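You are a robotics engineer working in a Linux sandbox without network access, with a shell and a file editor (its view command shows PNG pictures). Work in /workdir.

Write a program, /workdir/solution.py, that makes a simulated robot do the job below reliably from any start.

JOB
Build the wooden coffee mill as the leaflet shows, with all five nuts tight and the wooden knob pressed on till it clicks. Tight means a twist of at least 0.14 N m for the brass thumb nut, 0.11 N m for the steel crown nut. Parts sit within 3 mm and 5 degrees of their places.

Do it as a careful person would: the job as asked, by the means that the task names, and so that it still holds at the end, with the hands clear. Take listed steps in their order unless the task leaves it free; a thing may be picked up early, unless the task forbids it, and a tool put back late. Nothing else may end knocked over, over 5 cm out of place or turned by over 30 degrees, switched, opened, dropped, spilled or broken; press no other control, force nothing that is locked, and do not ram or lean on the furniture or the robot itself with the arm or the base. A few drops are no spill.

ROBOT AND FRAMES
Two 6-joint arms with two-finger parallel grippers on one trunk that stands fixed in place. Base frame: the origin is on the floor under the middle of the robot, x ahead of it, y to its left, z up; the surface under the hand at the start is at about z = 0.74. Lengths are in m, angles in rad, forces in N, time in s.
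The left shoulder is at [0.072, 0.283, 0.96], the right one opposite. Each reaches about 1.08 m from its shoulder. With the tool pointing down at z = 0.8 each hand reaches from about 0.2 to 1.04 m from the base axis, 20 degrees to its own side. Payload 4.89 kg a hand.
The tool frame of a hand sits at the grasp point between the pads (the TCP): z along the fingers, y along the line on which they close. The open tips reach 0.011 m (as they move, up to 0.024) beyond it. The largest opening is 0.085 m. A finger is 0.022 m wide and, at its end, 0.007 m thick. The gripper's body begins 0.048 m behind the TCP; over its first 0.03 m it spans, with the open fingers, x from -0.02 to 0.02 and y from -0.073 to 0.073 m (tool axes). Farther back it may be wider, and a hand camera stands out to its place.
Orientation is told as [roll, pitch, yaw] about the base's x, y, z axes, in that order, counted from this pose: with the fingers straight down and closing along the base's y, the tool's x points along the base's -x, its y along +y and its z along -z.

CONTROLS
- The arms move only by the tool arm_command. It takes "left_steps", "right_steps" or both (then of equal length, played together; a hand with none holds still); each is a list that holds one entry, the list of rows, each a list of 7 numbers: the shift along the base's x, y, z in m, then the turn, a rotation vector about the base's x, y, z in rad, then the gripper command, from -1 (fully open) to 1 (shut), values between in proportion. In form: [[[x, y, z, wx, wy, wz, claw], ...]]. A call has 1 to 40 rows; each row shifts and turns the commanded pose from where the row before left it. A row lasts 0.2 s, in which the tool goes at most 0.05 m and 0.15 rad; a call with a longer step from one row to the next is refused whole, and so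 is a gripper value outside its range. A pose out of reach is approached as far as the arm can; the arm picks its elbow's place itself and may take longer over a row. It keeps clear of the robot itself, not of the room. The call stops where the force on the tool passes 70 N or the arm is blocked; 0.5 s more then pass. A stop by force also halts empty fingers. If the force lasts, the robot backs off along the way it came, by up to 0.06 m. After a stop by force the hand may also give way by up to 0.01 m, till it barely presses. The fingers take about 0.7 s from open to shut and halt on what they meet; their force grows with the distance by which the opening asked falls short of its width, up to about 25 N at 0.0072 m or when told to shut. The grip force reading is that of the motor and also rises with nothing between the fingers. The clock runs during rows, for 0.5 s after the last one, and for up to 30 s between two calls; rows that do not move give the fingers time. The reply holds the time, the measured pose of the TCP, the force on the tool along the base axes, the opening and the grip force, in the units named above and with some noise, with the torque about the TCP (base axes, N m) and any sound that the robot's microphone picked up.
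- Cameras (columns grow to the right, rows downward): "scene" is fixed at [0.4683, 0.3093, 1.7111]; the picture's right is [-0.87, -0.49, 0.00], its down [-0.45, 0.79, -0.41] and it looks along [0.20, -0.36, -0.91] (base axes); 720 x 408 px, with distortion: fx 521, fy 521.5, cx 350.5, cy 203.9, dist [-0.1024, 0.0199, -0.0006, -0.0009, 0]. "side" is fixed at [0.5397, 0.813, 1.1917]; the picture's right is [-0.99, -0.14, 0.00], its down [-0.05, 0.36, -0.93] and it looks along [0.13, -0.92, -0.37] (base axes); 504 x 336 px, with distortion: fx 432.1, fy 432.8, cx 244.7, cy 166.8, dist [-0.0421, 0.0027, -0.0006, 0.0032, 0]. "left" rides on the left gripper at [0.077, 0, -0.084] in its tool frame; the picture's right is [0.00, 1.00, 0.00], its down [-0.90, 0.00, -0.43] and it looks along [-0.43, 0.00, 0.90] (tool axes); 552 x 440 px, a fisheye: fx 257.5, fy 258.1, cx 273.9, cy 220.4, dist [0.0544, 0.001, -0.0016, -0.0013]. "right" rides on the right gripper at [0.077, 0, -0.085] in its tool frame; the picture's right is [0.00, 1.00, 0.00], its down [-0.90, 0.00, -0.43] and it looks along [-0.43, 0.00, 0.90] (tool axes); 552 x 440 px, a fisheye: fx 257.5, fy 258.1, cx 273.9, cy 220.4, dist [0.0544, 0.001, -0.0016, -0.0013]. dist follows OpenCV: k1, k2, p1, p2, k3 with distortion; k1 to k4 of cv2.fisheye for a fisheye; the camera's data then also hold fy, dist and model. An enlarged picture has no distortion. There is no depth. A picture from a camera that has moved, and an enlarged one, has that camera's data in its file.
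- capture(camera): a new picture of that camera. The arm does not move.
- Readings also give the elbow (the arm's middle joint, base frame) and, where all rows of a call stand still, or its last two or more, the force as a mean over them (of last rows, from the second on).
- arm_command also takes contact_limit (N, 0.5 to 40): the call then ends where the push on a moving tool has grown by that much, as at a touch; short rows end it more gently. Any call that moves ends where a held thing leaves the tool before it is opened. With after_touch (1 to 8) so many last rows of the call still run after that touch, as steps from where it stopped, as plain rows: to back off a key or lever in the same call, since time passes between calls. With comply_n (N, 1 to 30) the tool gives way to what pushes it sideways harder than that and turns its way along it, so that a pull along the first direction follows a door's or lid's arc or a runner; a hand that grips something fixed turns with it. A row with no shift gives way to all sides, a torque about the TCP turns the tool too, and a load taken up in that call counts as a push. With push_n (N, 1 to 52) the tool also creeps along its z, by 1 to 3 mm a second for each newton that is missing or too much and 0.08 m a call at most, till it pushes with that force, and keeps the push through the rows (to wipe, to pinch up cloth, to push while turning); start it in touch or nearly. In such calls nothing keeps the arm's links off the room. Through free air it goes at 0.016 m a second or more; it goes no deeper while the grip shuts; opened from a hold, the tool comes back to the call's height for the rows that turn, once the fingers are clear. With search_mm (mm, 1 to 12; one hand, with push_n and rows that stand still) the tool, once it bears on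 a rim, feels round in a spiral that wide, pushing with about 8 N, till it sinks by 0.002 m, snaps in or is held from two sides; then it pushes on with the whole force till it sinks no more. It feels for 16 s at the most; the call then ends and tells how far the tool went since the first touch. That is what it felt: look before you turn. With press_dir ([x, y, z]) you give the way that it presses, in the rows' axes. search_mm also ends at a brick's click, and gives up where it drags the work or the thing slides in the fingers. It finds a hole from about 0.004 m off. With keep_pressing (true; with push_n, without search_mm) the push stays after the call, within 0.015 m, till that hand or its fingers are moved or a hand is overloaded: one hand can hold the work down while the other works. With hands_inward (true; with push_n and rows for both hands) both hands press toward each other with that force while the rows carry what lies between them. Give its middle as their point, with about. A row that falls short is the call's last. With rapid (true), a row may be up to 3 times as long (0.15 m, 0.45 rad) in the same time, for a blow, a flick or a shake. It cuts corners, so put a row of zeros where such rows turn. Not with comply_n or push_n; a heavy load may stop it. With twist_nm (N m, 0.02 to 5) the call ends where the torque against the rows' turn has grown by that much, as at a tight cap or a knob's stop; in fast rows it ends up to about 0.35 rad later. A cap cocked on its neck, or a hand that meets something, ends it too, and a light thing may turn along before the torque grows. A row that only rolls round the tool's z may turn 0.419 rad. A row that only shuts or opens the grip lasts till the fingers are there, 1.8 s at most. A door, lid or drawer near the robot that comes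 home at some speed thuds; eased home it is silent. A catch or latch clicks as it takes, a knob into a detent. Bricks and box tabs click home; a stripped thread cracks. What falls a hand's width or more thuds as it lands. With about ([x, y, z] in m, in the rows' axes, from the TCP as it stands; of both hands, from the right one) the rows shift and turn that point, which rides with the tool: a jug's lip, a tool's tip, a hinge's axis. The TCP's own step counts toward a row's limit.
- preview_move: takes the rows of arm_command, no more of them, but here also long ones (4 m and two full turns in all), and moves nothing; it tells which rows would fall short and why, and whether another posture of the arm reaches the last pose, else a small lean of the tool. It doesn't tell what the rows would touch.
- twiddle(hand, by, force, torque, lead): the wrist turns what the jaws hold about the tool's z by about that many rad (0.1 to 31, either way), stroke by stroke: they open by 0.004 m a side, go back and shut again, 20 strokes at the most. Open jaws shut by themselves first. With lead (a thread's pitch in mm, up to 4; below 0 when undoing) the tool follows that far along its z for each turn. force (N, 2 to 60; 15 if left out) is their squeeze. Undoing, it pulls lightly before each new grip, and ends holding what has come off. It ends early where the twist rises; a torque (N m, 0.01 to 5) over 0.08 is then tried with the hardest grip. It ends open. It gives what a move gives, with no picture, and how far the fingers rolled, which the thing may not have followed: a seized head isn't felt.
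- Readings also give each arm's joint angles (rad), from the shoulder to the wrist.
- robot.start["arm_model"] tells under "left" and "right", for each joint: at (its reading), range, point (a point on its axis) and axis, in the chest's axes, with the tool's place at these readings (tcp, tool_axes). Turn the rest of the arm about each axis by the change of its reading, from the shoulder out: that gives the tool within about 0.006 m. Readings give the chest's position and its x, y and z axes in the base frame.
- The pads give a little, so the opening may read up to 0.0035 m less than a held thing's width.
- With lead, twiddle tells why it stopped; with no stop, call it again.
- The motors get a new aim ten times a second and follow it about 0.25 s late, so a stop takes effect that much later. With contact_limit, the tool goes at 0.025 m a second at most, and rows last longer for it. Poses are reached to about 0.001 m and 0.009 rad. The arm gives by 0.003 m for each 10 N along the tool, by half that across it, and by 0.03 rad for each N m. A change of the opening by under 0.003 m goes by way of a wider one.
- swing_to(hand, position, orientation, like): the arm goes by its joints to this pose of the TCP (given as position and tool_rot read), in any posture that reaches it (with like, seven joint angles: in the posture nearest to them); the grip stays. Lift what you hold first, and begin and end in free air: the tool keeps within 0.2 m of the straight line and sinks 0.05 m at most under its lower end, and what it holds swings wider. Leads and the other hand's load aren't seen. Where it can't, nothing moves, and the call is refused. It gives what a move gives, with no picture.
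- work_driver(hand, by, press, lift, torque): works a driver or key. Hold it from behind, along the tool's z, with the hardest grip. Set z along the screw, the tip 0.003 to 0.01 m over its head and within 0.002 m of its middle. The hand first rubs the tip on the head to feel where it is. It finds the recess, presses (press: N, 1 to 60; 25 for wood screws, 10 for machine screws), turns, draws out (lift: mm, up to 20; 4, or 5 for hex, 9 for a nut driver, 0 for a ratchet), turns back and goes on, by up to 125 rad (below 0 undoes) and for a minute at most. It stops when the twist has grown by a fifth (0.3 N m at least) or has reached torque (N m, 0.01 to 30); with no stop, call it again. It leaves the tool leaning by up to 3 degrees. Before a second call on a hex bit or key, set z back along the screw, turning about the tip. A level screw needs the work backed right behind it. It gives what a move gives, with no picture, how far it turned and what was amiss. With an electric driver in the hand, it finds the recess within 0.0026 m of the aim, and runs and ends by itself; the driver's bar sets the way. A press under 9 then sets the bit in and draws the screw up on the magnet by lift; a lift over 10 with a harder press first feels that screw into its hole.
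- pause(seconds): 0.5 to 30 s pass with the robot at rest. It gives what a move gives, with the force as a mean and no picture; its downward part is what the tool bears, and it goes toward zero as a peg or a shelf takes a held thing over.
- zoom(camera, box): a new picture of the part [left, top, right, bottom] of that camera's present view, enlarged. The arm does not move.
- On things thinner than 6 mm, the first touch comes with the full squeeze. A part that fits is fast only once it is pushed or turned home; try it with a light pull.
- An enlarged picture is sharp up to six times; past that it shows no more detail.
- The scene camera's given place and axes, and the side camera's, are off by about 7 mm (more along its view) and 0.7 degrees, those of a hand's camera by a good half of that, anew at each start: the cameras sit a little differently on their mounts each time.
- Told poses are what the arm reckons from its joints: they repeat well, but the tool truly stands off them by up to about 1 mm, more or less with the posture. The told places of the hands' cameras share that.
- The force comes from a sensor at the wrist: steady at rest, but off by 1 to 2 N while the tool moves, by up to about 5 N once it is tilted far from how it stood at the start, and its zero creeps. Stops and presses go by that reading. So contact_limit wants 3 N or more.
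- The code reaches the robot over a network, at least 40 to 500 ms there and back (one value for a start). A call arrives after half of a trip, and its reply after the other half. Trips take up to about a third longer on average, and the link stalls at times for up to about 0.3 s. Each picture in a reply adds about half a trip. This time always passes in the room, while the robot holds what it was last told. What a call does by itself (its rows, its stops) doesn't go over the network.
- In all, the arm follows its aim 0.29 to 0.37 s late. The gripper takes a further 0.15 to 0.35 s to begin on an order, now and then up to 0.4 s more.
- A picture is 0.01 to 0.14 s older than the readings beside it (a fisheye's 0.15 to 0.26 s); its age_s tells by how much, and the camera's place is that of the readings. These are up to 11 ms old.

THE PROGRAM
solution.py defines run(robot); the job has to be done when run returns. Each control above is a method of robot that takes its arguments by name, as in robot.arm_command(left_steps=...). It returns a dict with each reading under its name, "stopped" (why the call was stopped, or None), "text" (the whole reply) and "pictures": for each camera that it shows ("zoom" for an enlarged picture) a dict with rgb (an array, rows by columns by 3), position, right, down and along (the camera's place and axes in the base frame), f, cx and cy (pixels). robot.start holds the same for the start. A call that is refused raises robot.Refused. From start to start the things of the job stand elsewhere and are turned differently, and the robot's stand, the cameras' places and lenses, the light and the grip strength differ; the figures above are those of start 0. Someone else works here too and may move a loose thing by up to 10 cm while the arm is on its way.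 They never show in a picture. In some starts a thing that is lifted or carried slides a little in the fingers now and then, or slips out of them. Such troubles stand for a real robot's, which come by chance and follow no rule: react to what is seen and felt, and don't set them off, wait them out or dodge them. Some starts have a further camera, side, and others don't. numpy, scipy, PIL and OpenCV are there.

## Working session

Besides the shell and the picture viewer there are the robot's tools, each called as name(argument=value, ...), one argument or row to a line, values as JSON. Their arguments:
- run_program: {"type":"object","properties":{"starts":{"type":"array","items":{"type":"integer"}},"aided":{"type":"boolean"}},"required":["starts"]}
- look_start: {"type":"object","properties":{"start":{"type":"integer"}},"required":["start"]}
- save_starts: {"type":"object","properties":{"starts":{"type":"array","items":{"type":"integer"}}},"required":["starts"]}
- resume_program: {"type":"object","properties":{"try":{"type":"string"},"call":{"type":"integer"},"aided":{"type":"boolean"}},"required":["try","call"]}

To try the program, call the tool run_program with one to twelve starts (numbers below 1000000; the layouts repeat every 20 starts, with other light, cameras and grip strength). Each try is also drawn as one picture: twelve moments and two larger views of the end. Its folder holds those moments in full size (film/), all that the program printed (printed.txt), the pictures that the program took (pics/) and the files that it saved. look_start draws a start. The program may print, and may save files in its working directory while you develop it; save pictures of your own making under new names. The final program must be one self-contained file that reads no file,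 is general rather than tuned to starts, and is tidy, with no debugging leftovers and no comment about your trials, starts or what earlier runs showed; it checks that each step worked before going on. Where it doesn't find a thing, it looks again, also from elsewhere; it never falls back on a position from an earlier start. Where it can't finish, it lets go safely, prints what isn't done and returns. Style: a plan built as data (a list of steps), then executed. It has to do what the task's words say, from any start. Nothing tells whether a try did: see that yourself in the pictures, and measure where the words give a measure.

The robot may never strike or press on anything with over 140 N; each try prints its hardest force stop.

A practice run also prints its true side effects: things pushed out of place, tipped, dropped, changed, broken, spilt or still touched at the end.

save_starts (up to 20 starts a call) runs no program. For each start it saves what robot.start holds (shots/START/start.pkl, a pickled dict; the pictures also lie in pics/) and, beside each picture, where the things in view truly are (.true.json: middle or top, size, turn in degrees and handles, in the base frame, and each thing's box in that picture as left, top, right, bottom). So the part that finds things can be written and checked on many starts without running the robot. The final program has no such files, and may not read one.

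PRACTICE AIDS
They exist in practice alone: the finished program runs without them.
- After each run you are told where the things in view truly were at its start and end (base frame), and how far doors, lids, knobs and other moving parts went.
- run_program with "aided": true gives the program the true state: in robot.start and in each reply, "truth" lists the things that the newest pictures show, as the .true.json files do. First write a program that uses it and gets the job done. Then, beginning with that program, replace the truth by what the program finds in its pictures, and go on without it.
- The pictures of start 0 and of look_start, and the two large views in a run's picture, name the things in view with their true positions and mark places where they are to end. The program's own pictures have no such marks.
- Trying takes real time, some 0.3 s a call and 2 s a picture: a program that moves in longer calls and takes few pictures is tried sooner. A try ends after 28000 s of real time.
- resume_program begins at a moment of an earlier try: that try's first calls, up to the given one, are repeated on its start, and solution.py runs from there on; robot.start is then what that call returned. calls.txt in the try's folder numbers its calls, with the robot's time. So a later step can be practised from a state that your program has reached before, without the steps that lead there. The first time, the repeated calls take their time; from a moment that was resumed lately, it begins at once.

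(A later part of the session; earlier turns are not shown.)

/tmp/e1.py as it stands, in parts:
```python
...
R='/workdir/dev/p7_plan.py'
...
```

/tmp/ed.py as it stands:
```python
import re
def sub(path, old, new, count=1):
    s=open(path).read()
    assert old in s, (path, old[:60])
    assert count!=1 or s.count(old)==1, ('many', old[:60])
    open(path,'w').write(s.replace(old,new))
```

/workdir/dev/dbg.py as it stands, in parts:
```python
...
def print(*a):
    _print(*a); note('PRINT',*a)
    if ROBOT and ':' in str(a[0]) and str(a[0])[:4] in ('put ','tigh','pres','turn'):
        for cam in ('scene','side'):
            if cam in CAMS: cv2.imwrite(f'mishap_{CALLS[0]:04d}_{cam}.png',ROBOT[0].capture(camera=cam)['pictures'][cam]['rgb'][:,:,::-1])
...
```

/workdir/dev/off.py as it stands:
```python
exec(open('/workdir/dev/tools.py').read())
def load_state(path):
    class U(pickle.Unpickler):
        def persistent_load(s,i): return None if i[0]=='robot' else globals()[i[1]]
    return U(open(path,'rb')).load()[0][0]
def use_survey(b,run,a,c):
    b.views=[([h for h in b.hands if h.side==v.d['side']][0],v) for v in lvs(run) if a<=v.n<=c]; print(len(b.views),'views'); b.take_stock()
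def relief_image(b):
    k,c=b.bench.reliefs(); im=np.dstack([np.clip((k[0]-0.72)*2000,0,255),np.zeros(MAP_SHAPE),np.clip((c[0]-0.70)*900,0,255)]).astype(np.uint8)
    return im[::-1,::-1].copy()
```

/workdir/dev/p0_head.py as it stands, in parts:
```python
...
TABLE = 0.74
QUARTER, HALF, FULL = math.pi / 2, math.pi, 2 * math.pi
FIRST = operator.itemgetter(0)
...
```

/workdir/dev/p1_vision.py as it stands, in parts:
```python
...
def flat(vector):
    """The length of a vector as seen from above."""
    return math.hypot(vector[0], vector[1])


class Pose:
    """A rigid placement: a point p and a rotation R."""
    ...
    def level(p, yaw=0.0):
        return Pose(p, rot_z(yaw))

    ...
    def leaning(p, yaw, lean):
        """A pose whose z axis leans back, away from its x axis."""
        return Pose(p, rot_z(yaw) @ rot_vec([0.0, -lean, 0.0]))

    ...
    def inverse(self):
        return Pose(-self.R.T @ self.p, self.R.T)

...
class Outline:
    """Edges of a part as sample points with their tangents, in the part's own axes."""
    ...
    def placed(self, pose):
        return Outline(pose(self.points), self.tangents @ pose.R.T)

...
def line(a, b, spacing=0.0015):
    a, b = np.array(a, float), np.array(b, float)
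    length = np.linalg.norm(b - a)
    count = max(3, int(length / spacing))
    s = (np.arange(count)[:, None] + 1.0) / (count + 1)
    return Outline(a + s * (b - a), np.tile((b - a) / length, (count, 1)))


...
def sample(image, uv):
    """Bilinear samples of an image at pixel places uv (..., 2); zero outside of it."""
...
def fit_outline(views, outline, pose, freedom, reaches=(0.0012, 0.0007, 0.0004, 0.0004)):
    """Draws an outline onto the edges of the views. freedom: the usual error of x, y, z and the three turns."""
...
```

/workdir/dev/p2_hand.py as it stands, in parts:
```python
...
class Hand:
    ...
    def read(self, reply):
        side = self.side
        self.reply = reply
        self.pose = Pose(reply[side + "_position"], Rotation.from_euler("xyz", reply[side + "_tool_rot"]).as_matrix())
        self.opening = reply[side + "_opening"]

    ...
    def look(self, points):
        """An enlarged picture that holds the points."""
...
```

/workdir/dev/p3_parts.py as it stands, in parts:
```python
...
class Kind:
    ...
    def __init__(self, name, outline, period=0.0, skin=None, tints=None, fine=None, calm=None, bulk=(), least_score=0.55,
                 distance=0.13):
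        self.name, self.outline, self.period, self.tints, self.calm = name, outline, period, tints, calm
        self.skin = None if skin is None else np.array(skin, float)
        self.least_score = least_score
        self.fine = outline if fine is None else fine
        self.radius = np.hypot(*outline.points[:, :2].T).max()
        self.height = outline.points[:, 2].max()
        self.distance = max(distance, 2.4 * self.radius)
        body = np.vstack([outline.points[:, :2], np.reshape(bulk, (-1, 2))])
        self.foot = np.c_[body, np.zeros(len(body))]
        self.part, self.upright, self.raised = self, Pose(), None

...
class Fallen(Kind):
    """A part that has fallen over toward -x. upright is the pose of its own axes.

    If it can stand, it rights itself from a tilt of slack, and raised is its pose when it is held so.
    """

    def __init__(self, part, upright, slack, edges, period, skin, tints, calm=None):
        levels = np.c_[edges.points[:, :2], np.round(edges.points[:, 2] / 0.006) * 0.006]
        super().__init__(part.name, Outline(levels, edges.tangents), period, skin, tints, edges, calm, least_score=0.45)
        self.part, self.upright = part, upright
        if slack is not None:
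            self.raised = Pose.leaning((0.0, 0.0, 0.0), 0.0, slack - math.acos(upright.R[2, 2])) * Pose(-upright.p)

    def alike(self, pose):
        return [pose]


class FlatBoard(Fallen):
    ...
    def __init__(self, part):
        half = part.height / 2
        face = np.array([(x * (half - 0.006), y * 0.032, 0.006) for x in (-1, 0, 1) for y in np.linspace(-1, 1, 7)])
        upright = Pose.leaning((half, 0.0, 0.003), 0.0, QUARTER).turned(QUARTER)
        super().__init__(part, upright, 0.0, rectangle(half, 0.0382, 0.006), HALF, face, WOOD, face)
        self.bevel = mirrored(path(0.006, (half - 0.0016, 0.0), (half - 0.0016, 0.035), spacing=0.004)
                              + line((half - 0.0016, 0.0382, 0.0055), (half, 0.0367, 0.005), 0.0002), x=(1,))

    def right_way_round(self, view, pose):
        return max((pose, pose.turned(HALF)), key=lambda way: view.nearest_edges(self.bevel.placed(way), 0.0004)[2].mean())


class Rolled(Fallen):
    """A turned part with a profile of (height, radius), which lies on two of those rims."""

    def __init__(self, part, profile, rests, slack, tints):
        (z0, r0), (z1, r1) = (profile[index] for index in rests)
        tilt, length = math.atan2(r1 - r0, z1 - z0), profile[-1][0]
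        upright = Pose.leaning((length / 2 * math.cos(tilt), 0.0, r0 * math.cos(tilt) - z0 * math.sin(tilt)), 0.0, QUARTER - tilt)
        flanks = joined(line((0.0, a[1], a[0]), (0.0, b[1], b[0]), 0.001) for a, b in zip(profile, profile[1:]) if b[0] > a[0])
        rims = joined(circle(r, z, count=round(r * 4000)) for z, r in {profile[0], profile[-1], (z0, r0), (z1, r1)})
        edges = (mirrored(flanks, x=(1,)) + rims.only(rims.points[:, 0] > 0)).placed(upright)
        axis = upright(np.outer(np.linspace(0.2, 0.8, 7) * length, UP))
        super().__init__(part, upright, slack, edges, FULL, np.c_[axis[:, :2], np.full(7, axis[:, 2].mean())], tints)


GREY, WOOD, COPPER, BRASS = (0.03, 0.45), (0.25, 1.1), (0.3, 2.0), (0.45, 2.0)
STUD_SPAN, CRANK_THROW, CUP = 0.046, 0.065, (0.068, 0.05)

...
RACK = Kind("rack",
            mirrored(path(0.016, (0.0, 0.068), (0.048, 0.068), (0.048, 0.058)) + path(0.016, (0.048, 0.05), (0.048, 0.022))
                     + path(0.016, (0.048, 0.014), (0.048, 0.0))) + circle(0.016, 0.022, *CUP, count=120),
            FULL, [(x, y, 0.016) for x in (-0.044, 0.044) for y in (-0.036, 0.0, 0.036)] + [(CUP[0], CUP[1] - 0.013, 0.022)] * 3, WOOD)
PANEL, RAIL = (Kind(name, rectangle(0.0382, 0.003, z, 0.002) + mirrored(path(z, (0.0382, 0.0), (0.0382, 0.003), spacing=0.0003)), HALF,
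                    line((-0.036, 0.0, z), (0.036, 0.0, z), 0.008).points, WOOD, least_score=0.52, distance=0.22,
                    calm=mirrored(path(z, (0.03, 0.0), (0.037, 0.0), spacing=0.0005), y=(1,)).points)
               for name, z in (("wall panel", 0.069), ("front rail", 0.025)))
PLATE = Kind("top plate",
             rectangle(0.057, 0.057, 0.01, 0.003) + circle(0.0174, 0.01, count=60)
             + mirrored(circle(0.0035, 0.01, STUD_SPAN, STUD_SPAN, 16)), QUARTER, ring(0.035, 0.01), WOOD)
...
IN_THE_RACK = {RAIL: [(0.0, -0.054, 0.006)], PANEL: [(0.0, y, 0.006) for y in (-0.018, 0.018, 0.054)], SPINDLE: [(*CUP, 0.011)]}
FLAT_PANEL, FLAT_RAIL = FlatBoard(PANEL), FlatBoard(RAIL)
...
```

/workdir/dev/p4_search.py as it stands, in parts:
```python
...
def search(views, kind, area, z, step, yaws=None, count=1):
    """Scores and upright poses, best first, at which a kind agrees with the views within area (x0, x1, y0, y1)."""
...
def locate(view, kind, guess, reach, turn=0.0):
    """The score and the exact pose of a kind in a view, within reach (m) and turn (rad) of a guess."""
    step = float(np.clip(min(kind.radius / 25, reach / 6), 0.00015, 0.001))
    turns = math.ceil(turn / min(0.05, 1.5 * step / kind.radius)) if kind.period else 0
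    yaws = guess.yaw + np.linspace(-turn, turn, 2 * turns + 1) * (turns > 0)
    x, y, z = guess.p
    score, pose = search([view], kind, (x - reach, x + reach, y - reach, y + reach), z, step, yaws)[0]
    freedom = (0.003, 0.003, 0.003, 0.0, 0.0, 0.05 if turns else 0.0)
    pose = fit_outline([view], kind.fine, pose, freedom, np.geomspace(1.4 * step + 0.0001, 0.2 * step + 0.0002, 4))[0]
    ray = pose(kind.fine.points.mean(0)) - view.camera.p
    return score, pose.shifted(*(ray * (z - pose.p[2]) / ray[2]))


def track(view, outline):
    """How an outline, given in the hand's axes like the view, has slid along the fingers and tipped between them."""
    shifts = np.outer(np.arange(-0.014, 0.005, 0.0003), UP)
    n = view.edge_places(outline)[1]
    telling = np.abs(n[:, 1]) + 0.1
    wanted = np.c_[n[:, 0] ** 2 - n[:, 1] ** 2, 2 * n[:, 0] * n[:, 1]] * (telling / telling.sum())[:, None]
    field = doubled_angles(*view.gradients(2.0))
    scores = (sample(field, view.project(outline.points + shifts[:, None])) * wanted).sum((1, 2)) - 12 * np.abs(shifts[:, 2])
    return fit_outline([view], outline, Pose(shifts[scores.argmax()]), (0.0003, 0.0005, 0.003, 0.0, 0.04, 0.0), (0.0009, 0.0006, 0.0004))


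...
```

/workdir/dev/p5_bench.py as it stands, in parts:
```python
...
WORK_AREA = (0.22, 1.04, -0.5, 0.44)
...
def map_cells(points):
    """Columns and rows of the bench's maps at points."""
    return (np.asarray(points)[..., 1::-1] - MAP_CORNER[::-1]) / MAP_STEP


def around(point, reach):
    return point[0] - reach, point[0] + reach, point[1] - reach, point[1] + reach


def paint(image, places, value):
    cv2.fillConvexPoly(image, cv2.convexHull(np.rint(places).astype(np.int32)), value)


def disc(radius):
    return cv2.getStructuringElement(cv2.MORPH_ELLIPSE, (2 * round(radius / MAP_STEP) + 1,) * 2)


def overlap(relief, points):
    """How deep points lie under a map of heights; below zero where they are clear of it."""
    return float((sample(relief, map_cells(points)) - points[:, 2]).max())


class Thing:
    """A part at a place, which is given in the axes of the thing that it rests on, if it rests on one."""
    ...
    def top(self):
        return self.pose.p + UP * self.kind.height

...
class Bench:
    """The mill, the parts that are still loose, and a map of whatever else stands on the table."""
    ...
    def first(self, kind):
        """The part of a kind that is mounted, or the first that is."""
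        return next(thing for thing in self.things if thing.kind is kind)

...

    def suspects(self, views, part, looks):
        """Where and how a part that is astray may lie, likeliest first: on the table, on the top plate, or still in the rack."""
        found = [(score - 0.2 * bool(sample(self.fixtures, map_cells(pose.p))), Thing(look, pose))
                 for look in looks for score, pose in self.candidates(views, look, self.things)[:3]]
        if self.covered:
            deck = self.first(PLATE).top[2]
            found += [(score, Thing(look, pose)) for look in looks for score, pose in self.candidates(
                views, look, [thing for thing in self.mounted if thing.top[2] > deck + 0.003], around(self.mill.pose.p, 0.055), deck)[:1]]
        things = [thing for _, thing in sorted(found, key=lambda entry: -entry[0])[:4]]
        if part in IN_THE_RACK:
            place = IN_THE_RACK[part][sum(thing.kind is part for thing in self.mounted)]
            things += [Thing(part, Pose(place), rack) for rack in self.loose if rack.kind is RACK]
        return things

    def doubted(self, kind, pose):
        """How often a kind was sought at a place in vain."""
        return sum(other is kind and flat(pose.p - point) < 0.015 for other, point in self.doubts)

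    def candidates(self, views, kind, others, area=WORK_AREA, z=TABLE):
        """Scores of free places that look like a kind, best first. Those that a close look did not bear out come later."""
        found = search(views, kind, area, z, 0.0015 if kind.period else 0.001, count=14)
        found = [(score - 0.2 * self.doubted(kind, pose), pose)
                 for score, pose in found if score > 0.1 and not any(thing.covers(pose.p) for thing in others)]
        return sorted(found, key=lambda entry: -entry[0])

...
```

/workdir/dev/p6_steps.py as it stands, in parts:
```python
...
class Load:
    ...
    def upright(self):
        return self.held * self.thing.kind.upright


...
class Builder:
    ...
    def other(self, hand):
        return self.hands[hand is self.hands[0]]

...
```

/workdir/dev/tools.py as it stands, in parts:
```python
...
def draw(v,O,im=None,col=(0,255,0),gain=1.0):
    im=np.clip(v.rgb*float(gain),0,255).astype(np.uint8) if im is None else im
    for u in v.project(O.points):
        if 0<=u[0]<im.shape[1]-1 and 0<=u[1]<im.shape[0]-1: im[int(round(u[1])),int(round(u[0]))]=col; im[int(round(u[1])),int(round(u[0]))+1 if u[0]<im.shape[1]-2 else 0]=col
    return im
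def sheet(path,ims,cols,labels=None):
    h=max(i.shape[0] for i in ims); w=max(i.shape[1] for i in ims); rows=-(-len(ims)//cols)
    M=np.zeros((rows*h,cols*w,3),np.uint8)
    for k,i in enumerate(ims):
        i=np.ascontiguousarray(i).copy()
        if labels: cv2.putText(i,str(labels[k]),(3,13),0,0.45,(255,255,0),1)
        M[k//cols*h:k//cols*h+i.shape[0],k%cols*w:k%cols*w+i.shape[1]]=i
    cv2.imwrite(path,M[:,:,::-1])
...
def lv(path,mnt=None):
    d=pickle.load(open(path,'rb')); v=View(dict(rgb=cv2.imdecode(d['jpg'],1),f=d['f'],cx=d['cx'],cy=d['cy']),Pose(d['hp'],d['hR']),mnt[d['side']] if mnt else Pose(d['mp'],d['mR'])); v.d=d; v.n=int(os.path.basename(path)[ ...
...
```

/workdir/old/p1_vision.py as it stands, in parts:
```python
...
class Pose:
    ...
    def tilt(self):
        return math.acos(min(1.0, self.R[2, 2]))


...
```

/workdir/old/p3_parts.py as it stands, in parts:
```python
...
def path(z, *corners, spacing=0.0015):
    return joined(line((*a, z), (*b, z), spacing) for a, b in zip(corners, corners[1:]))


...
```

View /workdir/my/m.png

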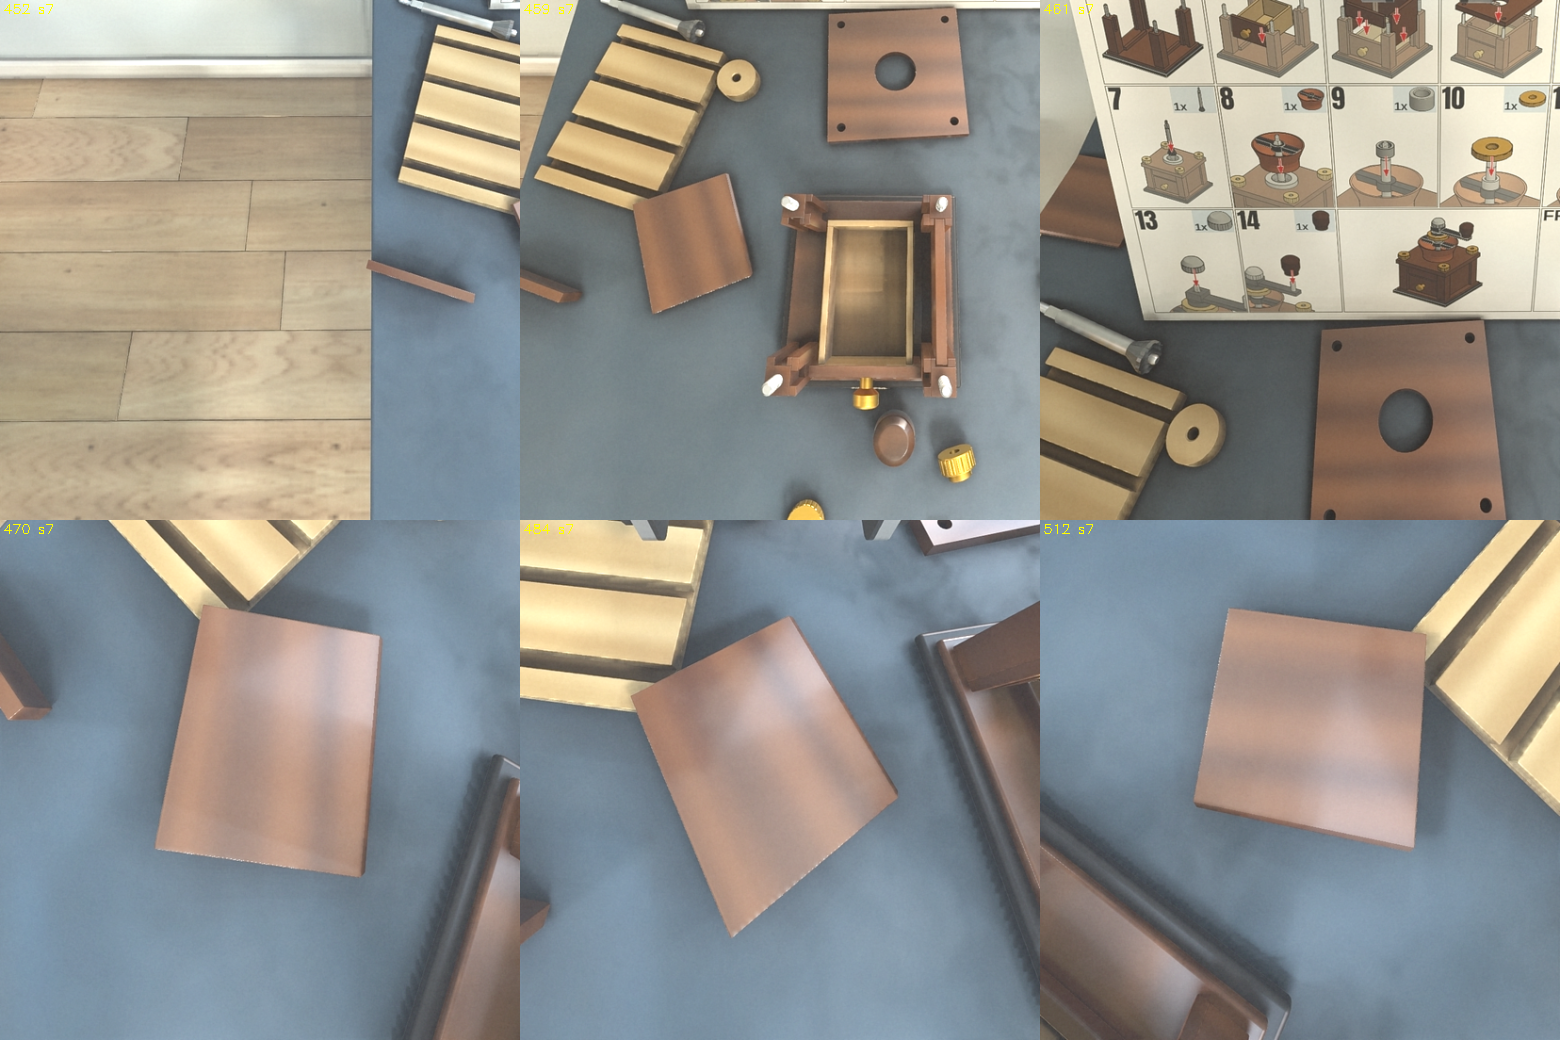

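```bash
cd /workdir; mkdir -p bak2; cp dev/p[0-9]_*.py bak2/; cat > /tmp/e2.py <<'EOF'
exec(open('/tmp/ed.py').read())
Q='/workdir/dev/p3_parts.py'
sub(Q,'''    """A part that has fallen over toward -x. upright is the pose of its own axes.

    If it can stand, it rights itself from a tilt of slack, and raised is its pose when it is held so.
    """

    def __init__(self, part, upright, slack, edges, period, skin, tints, calm=None):
        levels = np.c_[edges.points[:, :2], np.round(edges.points[:, 2] / 0.006) * 0.006]
        super().__init__(part.name, Outline(levels, edges.tangents), period, skin, tints, edges, calm, least_score=0.45)
        self.part, self.upright = part, upright
        if slack is not None:
            self.raised = Pose.leaning((0.0, 0.0, 0.0), 0.0, slack - math.acos(upright.R[2, 2])) * Pose(-upright.p)
''','''    """A part that has fallen over toward -x. righted is the kind that it is to be again, and upright the pose of that kind's axes.

    If it can be left so, it settles from a tilt of slack, and raised is its pose when it is held at that tilt.
    """

    def __init__(self, righted, upright, slack, edges, period, skin, tints, calm=None):
        levels = np.c_[edges.points[:, :2], np.round(edges.points[:, 2] / 0.006) * 0.006]
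        super().__init__(righted.name, Outline(levels, edges.tangents), period, skin, tints, edges, calm, least_score=0.45)
        self.part, self.righted, self.upright = righted.part, righted, upright
        if slack is not None:
            self.raised = Pose.leaning((0.0, 0.0, 0.0), 0.0, slack) * upright.inverse()
''')
sub(Q,'''                              + line((half - 0.0016, 0.0382, 0.0055), (half, 0.0367, 0.005), 0.0002), x=(1,))

''','''                              + line((half - 0.0016, 0.0382, 0.0055), (half, 0.0367, 0.005), 0.0002), x=(1,))
        self.top_rim = path(0.0, (-half, -0.0382), (-half, 0.0382))
        self.slopes = [TiltedBoard(self, Pose.leaning((0.0, 0.0, half * math.sin(slope)), 0.0, -slope))
                       for slope in np.linspace(0.0, 1.4, 3 + round(half / 0.006))]

''')
sub(Q,'''class Rolled(Fallen):''','''class TiltedBoard(Fallen):
    """A board that lies on something; middle is its pose beside a flat one's. It is laid flat or, if it is steep, stood up."""

    def __init__(self, board, middle):
        steep = middle.R[2, 2] < 0.75
        self.edges = board.fine + board.top_rim if steep else board.fine
        face = middle(board.skin * (0.6, 1.0, 1.0))
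        face[:, 2] = face[:, 2].mean()
        super().__init__(board.part if steep else board, middle * board.upright if steep else middle, 0.0,
                         self.edges.placed(middle), FULL, face, None, face)
        self.board, self.middle = board, middle


class Rolled(Fallen):''')
S='/workdir/dev/p4_search.py'
sub(S,'''def track(view, outline):''','''def around(point, reach):
    return point[0] - reach, point[0] + reach, point[1] - reach, point[1] + reach


def locate_board(view, board, point):
    """How a fallen board lies near a point: the share of its edges that bear it out, its kind, and its pose on the table."""
    starts = [(score, pose * look.middle, look.edges) for look in board.slopes for z in (TABLE, RACK_TOP) for quarter in range(4)
              for score, pose in search([view], look, around(point, 0.03), z, 0.002, np.linspace(quarter, quarter + 1, 27) * QUARTER)]
    fits = [fit_outline([view], edges, pose, (0.01, 0.01, 0.02, 0.3, 0.3, 0.1), np.geomspace(0.005, 0.0005, 8))
            for _, pose, edges in sorted(starts, key=FIRST)[-16:]]
    pose, support = max(fits, key=lambda fit: fit[1] - 30 * max(0.0, TABLE - 0.003 - fit[0](board.foot)[:, 2].min()))
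    place = Pose.level((pose.p[0], pose.p[1], TABLE), math.atan2(-pose.R[0, 1], pose.R[1, 1]))
    lies_flat = pose(board.foot)[:, 2].max() < TABLE + 0.006
    return support, board if lies_flat else TiltedBoard(board, place.inverse() * pose), place


def track(view, outline):''')
sub(S,'''    x, y, z = guess.p
    score, pose = search([view], kind, (x - reach, x + reach, y - reach, y + reach), z, step, yaws)[0]''','''    z = guess.p[2]
    score, pose = search([view], kind, around(guess.p, reach), z, step, yaws)[0]''')
sub('/workdir/dev/p5_bench.py','''def around(point, reach):
    return point[0] - reach, point[0] + reach, point[1] - reach, point[1] + reach


''','')
sub(Q,'''STUD_SPAN, CRANK_THROW, CUP = 0.046, 0.065, (0.068, 0.05)''','''STUD_SPAN, CRANK_THROW, CUP, RACK_TOP = 0.046, 0.065, (0.068, 0.05), TABLE + 0.016''')
EOF
python3 /tmp/e2.py; cat > /tmp/t3.py <<'EOF'
exec(open('/workdir/dev/off.py').read())
import time
def V(run,n): return lv(glob.glob(f'/workdir/runs/{run}*/v{n:04d}.pkl')[0])
ims=[]
for run,n,p in (('031',470,(0.6,0.052)),('031',484,(0.6,0.052)),('031',512,(0.6,0.052)),('031',510,(0.886,0.162)),('033',131,(0.739,0.163)),('031',480,(0.7125,0.116)),('033',129,(0.57,0.29)),('033',87,(0.735,0.163))):
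    v=V(run,n); t0=time.time(); s,k,pose=locate_board(v,FLAT_PANEL,p)
    m=getattr(k,'middle',Pose())
    print(run,n,f'{s:.2f}',pose.p,round(math.degrees(pose.yaw),1),type(k).__name__,m.p,np.degrees(Rotation.from_matrix(m.R).as_rotvec()).round(1),f'{time.time()-t0:.1f}s', 'again',round(locate(v,k,pose,0.01,0.3)[0],2))
    im=draw(v,k.fine.placed(pose)); ims.append(cv2.resize(im,(400,400),interpolation=cv2.INTER_AREA))
sheet('/workdir/my/m.png',ims,4)
EOF
python3 /tmp/t3.py
```

```text
031 470 0.81 [0.5985 0.0513 0.74  ] -69.6 TiltedBoard [0.     0.     0.0091] [ 5.8 13.4  0.7] 5.5s again 0.43
031 484 0.77 [0.5986 0.051  0.74  ] 110.6 TiltedBoard [0.     0.     0.0085] [ -6.8 -12.4   0.7] 5.7s again 0.35
031 512 0.83 [0.5987 0.0515 0.74  ] -69.4 TiltedBoard [0.     0.     0.0086] [ 6.2 14.   0.8] 5.5s again 0.41
031 510 0.97 [0.8864 0.1617 0.74  ] -9.6 FlatBoard [0. 0. 0.] [0. 0. 0.] 5.2s again 0.62
033 131 0.52 [0.76   0.1566 0.74  ] 0.3 TiltedBoard [0.     0.     0.0343] [-9.9 26.  -2.3] 5.9s again 0.05
031 480 0.71 [0.7056 0.1033 0.74  ] -15.7 TiltedBoard [0.     0.     0.0215] [ 0.3 -0.1 -0. ] 5.8s again 0.18
033 129 0.67 [0.5829 0.2942 0.74  ] 90.1 TiltedBoard [0.     0.     0.0176] [-0.6 -0.1  0. ] 5.2s again 0.17
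033 87 0.61 [0.7342 0.1719 0.74  ] -0.9 TiltedBoard [0.     0.     0.0196] [11.7 24.1  2.5] 5.5s again 0.1
```

View /workdir/my/m.png

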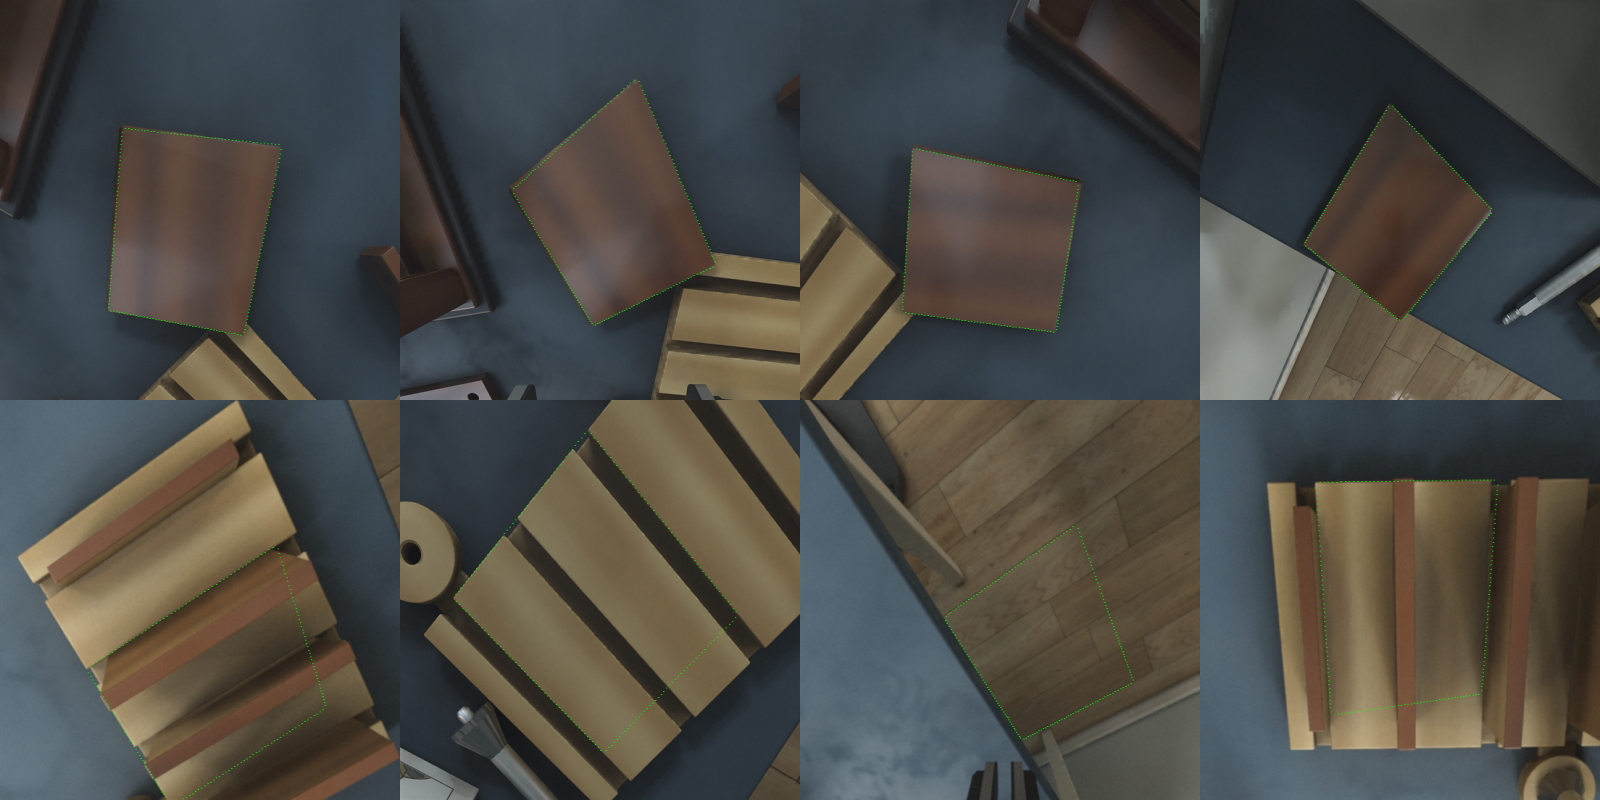

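```bash
cd /workdir; cat > /tmp/e3.py <<'EOF'
exec(open('/tmp/ed.py').read())
Q='/workdir/dev/p3_parts.py'; S='/workdir/dev/p4_search.py'; B='/workdir/dev/p5_bench.py'; P='/workdir/dev/p6_steps.py'
sub(Q,'''    def __init__(self, board, middle):
''','''    def __init__(self, board, middle, period=0.0):
''')
sub(Q,'''self.edges.placed(middle), FULL, face, None, face)
        self.board, self.middle = board, middle
''','''self.edges.placed(middle), period, face, WOOD, face)
        self.board, self.middle, self.least_score = board, middle, 0.27
''')
sub(Q,'''0.0, -slope))
''','''0.0, -slope), FULL)
''')
sub(Q,'''        self.top_rim = path(''','''        self.board, self.top_rim = self, path(''')
sub(Q,'''self.part, self.upright, self.raised = self, Pose(), None''','''self.part, self.upright, self.raised, self.board = self, Pose(), None, None''')
sub(S,'''def locate_board(view, board, point):''','''def locate_board(views, board, point):''')
sub(S,'''search([view], look, around(point, 0.03)''','''search(views[:1], look, around(point, 0.03)''')
sub(S,'''fit_outline([view], edges, pose, (0.01''','''fit_outline(views, edges, pose, (0.01''')
sub(B,'''    def suspects(self, views, part, looks):
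        """Where and how a part that is astray may lie, likeliest first: on the table, on the top plate, or still in the rack."""
        found = [(score - 0.2 * bool(sample(self.fixtures, map_cells(pose.p))), Thing(look, pose))
                 for look in looks for score, pose in self.candidates(views, look, self.things)[:3]]
        if self.covered:
            deck = self.first(PLATE).top[2]
            found += [(score, Thing(look, pose)) for look in looks for score, pose in self.candidates(
                views, look, [thing for thing in self.mounted if thing.top[2] > deck + 0.003], around(self.mill.pose.p, 0.055), deck)[:1]]
        things = [thing for _, thing in sorted(found, key=lambda entry: -entry[0])[:4]]
        if part in IN_THE_RACK:
            place = IN_THE_RACK[part][sum(thing.kind is part for thing in self.mounted)]
            things += [Thing(part, Pose(place), rack) for rack in self.loose if rack.kind is RACK]
        return things
''','''    def suspects(self, views, part, looks, trail):
        """Where and how a part that is astray may lie: on the table, on the top plate, tilted on something, or in the rack.

        The likeliest come first. trail holds the ends of the way on which it was lost.
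        """
        searches = [(look, self.things, WORK_AREA, TABLE, None) for look in looks]
        if self.covered:
            deck = self.first(PLATE).top[2]
            above = [thing for thing in self.mounted if thing.top[2] > deck + 0.003]
            searches += [(look, above, around(self.mill.pose.p, 0.055), deck, None) for look in looks]
        low, high = np.min(trail, 0) - 0.09, np.max(trail, 0) + 0.09
        standing = [thing for thing in self.things if thing.kind.height > 0.05]
        searches += [(slope, standing, (low[0], high[0], low[1], high[1]), z, 0.0025)
                     for look in looks if look.board for slope in look.slopes for z in (TABLE, RACK_TOP)]

        def unlikely(point):
            detour = flat(point - trail[0]) + flat(point - trail[1]) - flat(trail[1] - trail[0])
            return 0.2 * bool(sample(self.fixtures, map_cells(point))) + min(0.2, 0.6 * max(0.0, detour - 0.15))

        found = [(score - unlikely(pose.p), Thing(look, pose))
                 for look, *where in searches for score, pose in self.candidates(views, look, *where)[:3]]
        things = []
        for _, thing in sorted(found, key=lambda entry: -entry[0]):
            if not any(thing.kind.board and other.kind.board and flat(thing.pose.p - other.pose.p) < 0.025 for other in things):
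                things.append(thing)
        place = IN_THE_RACK.get(part, [])[sum(thing.kind is part for thing in self.mounted):][:1]
        return [Thing(part, Pose(point), rack) for point in place for rack in self.loose if rack.kind is RACK] + things[:4]
''')
sub(B,'''    def candidates(self, views, kind, others, area=WORK_AREA, z=TABLE):''','''    def candidates(self, views, kind, others, area=WORK_AREA, z=TABLE, step=None):''')
sub(B,'''z, 0.0015 if kind.period else 0.001, count=14)''','''z, step or (0.0015 if kind.period else 0.001), count=14)''')
sub(B,'''        return sum(other is kind and flat(pose.p - point) < 0.015 for other, point in self.doubts)''',
'''        return sum((other.board or other) is (kind.board or kind) and flat(pose.p - point) < 0.015 for other, point in self.doubts)''')
EOF
python3 /tmp/e3.py; cat > /tmp/t4.py <<'EOF'
exec(open('/workdir/dev/off.py').read())
import time
for run,st,a,c,trail in (('031','031_start23/state_0447_s7.pkl',450,467,((0.71,0.11,0),(0.6,0.0,0))),('033','033_start24/state_0083_s6.pkl',103,120,((0.735,0.163,0),(0.707,0.11,0)))):
    b=load_state('/workdir/runs/'+st); b.astray=PANEL; use_survey(b,run,a,c); t0=time.time()
    cand=Bench.candidates
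    def c2(self,views,kind,*a):
        r=cand(self,views,kind,*a); print('  ',type(kind).__name__,a[2],np.degrees(np.arccos(getattr(kind,'middle',Pose()).R[2,2])).round(),' '.join(f'{s:.2f}({p.p[0]:.3f},{p.p[1]:.3f},{math.degrees(p.yaw):.0f})' for s,p in r[:3])); return r
    Bench.candidates=c2
    L=b.bench.suspects([v for _,v in b.views],PANEL,[PANEL,FLAT_PANEL],np.array(trail)); Bench.candidates=cand
    print([(type(t.kind).__name__,t.pose.p.round(3)) for t in L],time.time()-t0)
EOF
python3 /tmp/t4.py
```

```text
9 views
   Kind 0.74 0.0 0.40(0.592,0.240,77) 0.38(0.808,-0.491,165) 0.38(0.486,0.238,91)
   FlatBoard 0.74 0.0 0.54(0.600,0.053,112) 0.36(0.433,0.232,89) 0.34(0.577,0.240,0)
   TiltedBoard 0.74 0.0 0.53(0.600,0.053,111) 0.24(0.708,-0.075,94) 0.23(0.752,-0.075,0)
   TiltedBoard 0.756 0.0 0.63(0.598,0.045,111) 0.39(0.745,-0.075,-88) 0.36(0.713,0.120,-15)
   TiltedBoard 0.74 10.0 0.55(0.598,0.050,-68) 0.26(0.705,-0.075,93) 0.22(0.748,-0.075,93)
   TiltedBoard 0.756 10.0 0.58(0.598,0.043,-64) 0.38(0.745,-0.077,93) 0.36(0.675,0.130,-14)
   TiltedBoard 0.74 20.0 0.60(0.598,0.048,-62) 0.23(0.703,-0.075,89) 0.17(0.752,-0.075,-177)
   TiltedBoard 0.756 20.0 0.56(0.598,0.043,-62) 0.37(0.743,-0.077,89) 0.31(0.675,0.130,-16)
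   TiltedBoard 0.74 30.0 0.49(0.598,0.045,-61) 0.16(0.690,-0.082,0) 0.14(0.755,-0.077,178)
   TiltedBoard 0.756 30.0 0.52(0.598,0.040,-61) 0.31(0.760,-0.080,4) 0.29(0.718,-0.075,-83)
   TiltedBoard 0.74 40.0 0.40(0.598,0.045,-65) 0.24(0.685,-0.085,4) 0.18(0.760,-0.077,4)
   TiltedBoard 0.756 40.0 0.46(0.598,0.040,-65) 0.37(0.758,-0.082,4) 0.29(0.680,-0.087,4)
   TiltedBoard 0.74 50.0 0.27(0.605,0.025,112) 0.25(0.593,0.053,-62) 0.25(0.685,-0.085,0)
   TiltedBoard 0.756 50.0 0.37(0.680,-0.087,0) 0.34(0.605,0.020,112) 0.32(0.755,-0.085,0)
   TiltedBoard 0.74 60.0 0.24(0.593,0.050,-61) 0.22(0.700,-0.062,-86) 0.18(0.738,-0.060,-86)
   TiltedBoard 0.756 60.0 0.36(0.715,-0.062,-86) 0.34(0.760,-0.082,-179) 0.32(0.595,0.045,-66)
   TiltedBoard 0.74 70.0 0.19(0.605,0.028,118) 0.15(0.590,0.057,-61) 0.15(0.698,-0.057,-87)
   TiltedBoard 0.756 70.0 0.34(0.762,-0.082,-175) 0.33(0.715,-0.060,-87) 0.28(0.690,0.090,165)
   TiltedBoard 0.74 80.0 0.23(0.775,-0.077,-177) 0.19(0.698,0.122,167) 0.15(0.603,0.030,113)
   TiltedBoard 0.756 80.0 0.39(0.770,-0.082,-177) 0.34(0.695,0.122,167) 0.33(0.688,0.092,156)
[('Kind', array([0.71 , 0.109, 0.746])), ('TiltedBoard', array([0.598, 0.045, 0.756])), ('TiltedBoard', array([ 0.745, -0.075,  0.756])), ('TiltedBoard', array([0.675, 0.13 , 0.756])), ('TiltedBoard', array([ 0.68 , -0.088,  0.756]))] 11.69094705581665
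9 views
   Kind 0.74 0.0 0.41(0.814,0.280,91) 0.36(0.573,0.280,91) 0.36(0.487,0.278,91)
   FlatBoard 0.74 0.0 0.33(0.562,0.286,0) 0.31(0.259,-0.380,0) 0.31(0.791,0.283,87)
   TiltedBoard 0.74 0.0 
   TiltedBoard 0.756 0.0 0.20(0.634,0.205,-3) 0.19(0.767,0.175,0) 0.18(0.744,0.065,-83)
   TiltedBoard 0.74 10.0 
   TiltedBoard 0.756 10.0 0.23(0.767,0.175,0) 0.21(0.634,0.205,177) 0.18(0.730,0.140,4)
   TiltedBoard 0.74 20.0 
   TiltedBoard 0.756 20.0 0.20(0.730,0.172,179) 0.18(0.634,0.205,174) 0.17(0.730,0.135,179)
   TiltedBoard 0.74 30.0 0.11(0.737,0.065,-87)
   TiltedBoard 0.756 30.0 0.17(0.634,0.203,173) 0.16(0.747,0.060,-87) 0.13(0.762,0.250,91)
   TiltedBoard 0.74 40.0 0.11(0.737,0.068,-87)
   TiltedBoard 0.756 40.0 0.15(0.617,0.215,-92) 0.15(0.737,0.058,-87) 0.14(0.767,0.172,179)
   TiltedBoard 0.74 50.0 0.18(0.732,0.065,-90) 0.13(0.617,0.220,-90)
   TiltedBoard 0.756 50.0 0.23(0.617,0.218,-90) 0.22(0.662,0.253,79) 0.20(0.617,0.253,93)
   TiltedBoard 0.74 60.0 0.13(0.617,0.225,-91) 0.13(0.664,0.253,83) 0.13(0.720,0.065,-91)
   TiltedBoard 0.756 60.0 0.44(0.622,0.253,88) 0.39(0.659,0.253,88) 0.34(0.710,0.253,88)
   TiltedBoard 0.74 70.0 0.17(0.667,0.250,87) 0.17(0.784,0.250,87) 0.15(0.707,0.250,87)
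   TiltedBoard 0.756 70.0 0.35(0.672,0.247,93) 0.32(0.742,0.247,93) 0.30(0.627,0.247,93)
   TiltedBoard 0.74 80.0 0.13(0.730,0.078,-91) 0.11(0.617,0.235,-91)
   TiltedBoard 0.756 80.0 0.21(0.664,0.245,86) 0.21(0.617,0.235,-91) 0.19(0.695,0.245,92)
[('Kind', array([0.738, 0.164, 0.746])), ('TiltedBoard', array([0.672, 0.248, 0.756])), ('TiltedBoard', array([0.742, 0.248, 0.756])), ('TiltedBoard', array([0.627, 0.248, 0.756])), ('TiltedBoard', array([0.767, 0.175, 0.756]))] 7.86568808555603
```

```bash
cd /workdir; ls; ls dev; wc -l dev/p*.py; cat /tmp/ed.py; cat dev/build.sh
```

```text
__pycache__
bak
bak2
dev
my
old
pics
runs
shots
solution.py
start0
F0.pkl
build.sh
cal0.pkl
cal_an.py
cand0.pkl
cand10.pkl
cfg.py
cfg_drops.py
cfg_drops2.py
cfg_test.py
dbg.py
geo1.py
geo2.py
geo3.py
geo4.py
lg.sh
lib0.py
mock.py
mont.py
notes.sh
off.py
p0_head.py
p1_vision.py
p2_hand.py
p3_parts.py
p4_search.py
p5_bench.py
p6_steps.py
p7_plan.py
pairs.py
sh.py
t.py
t2.py
t_survey.py
tools.py
truth.py
x1.py
x10.py
x2.py
x3.py
x4.py
x5.py
x6.py
x7.py
x8.py
x9.py
x_common.py
   27 dev/p0_head.py
  241 dev/p1_vision.py
  189 dev/p2_hand.py
  186 dev/p3_parts.py
  130 dev/p4_search.py
  190 dev/p5_bench.py
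  615 dev/p6_steps.py
   76 dev/p7_plan.py
   21 dev/pairs.py
 1675 total
import re
def sub(path, old, new, count=1):
    s=open(path).read()
    assert old in s, (path, old[:60])
    assert count!=1 or s.count(old)==1, ('many', old[:60])
    open(path,'w').write(s.replace(old,new))
#!/bin/bash
cd /workdir; cat dev/p[0-9]_*.py > solution.py; for f in "$@"; do cat dev/$f.py >> solution.py; done; python3 -m py_compile solution.py && wc -l solution.py
```

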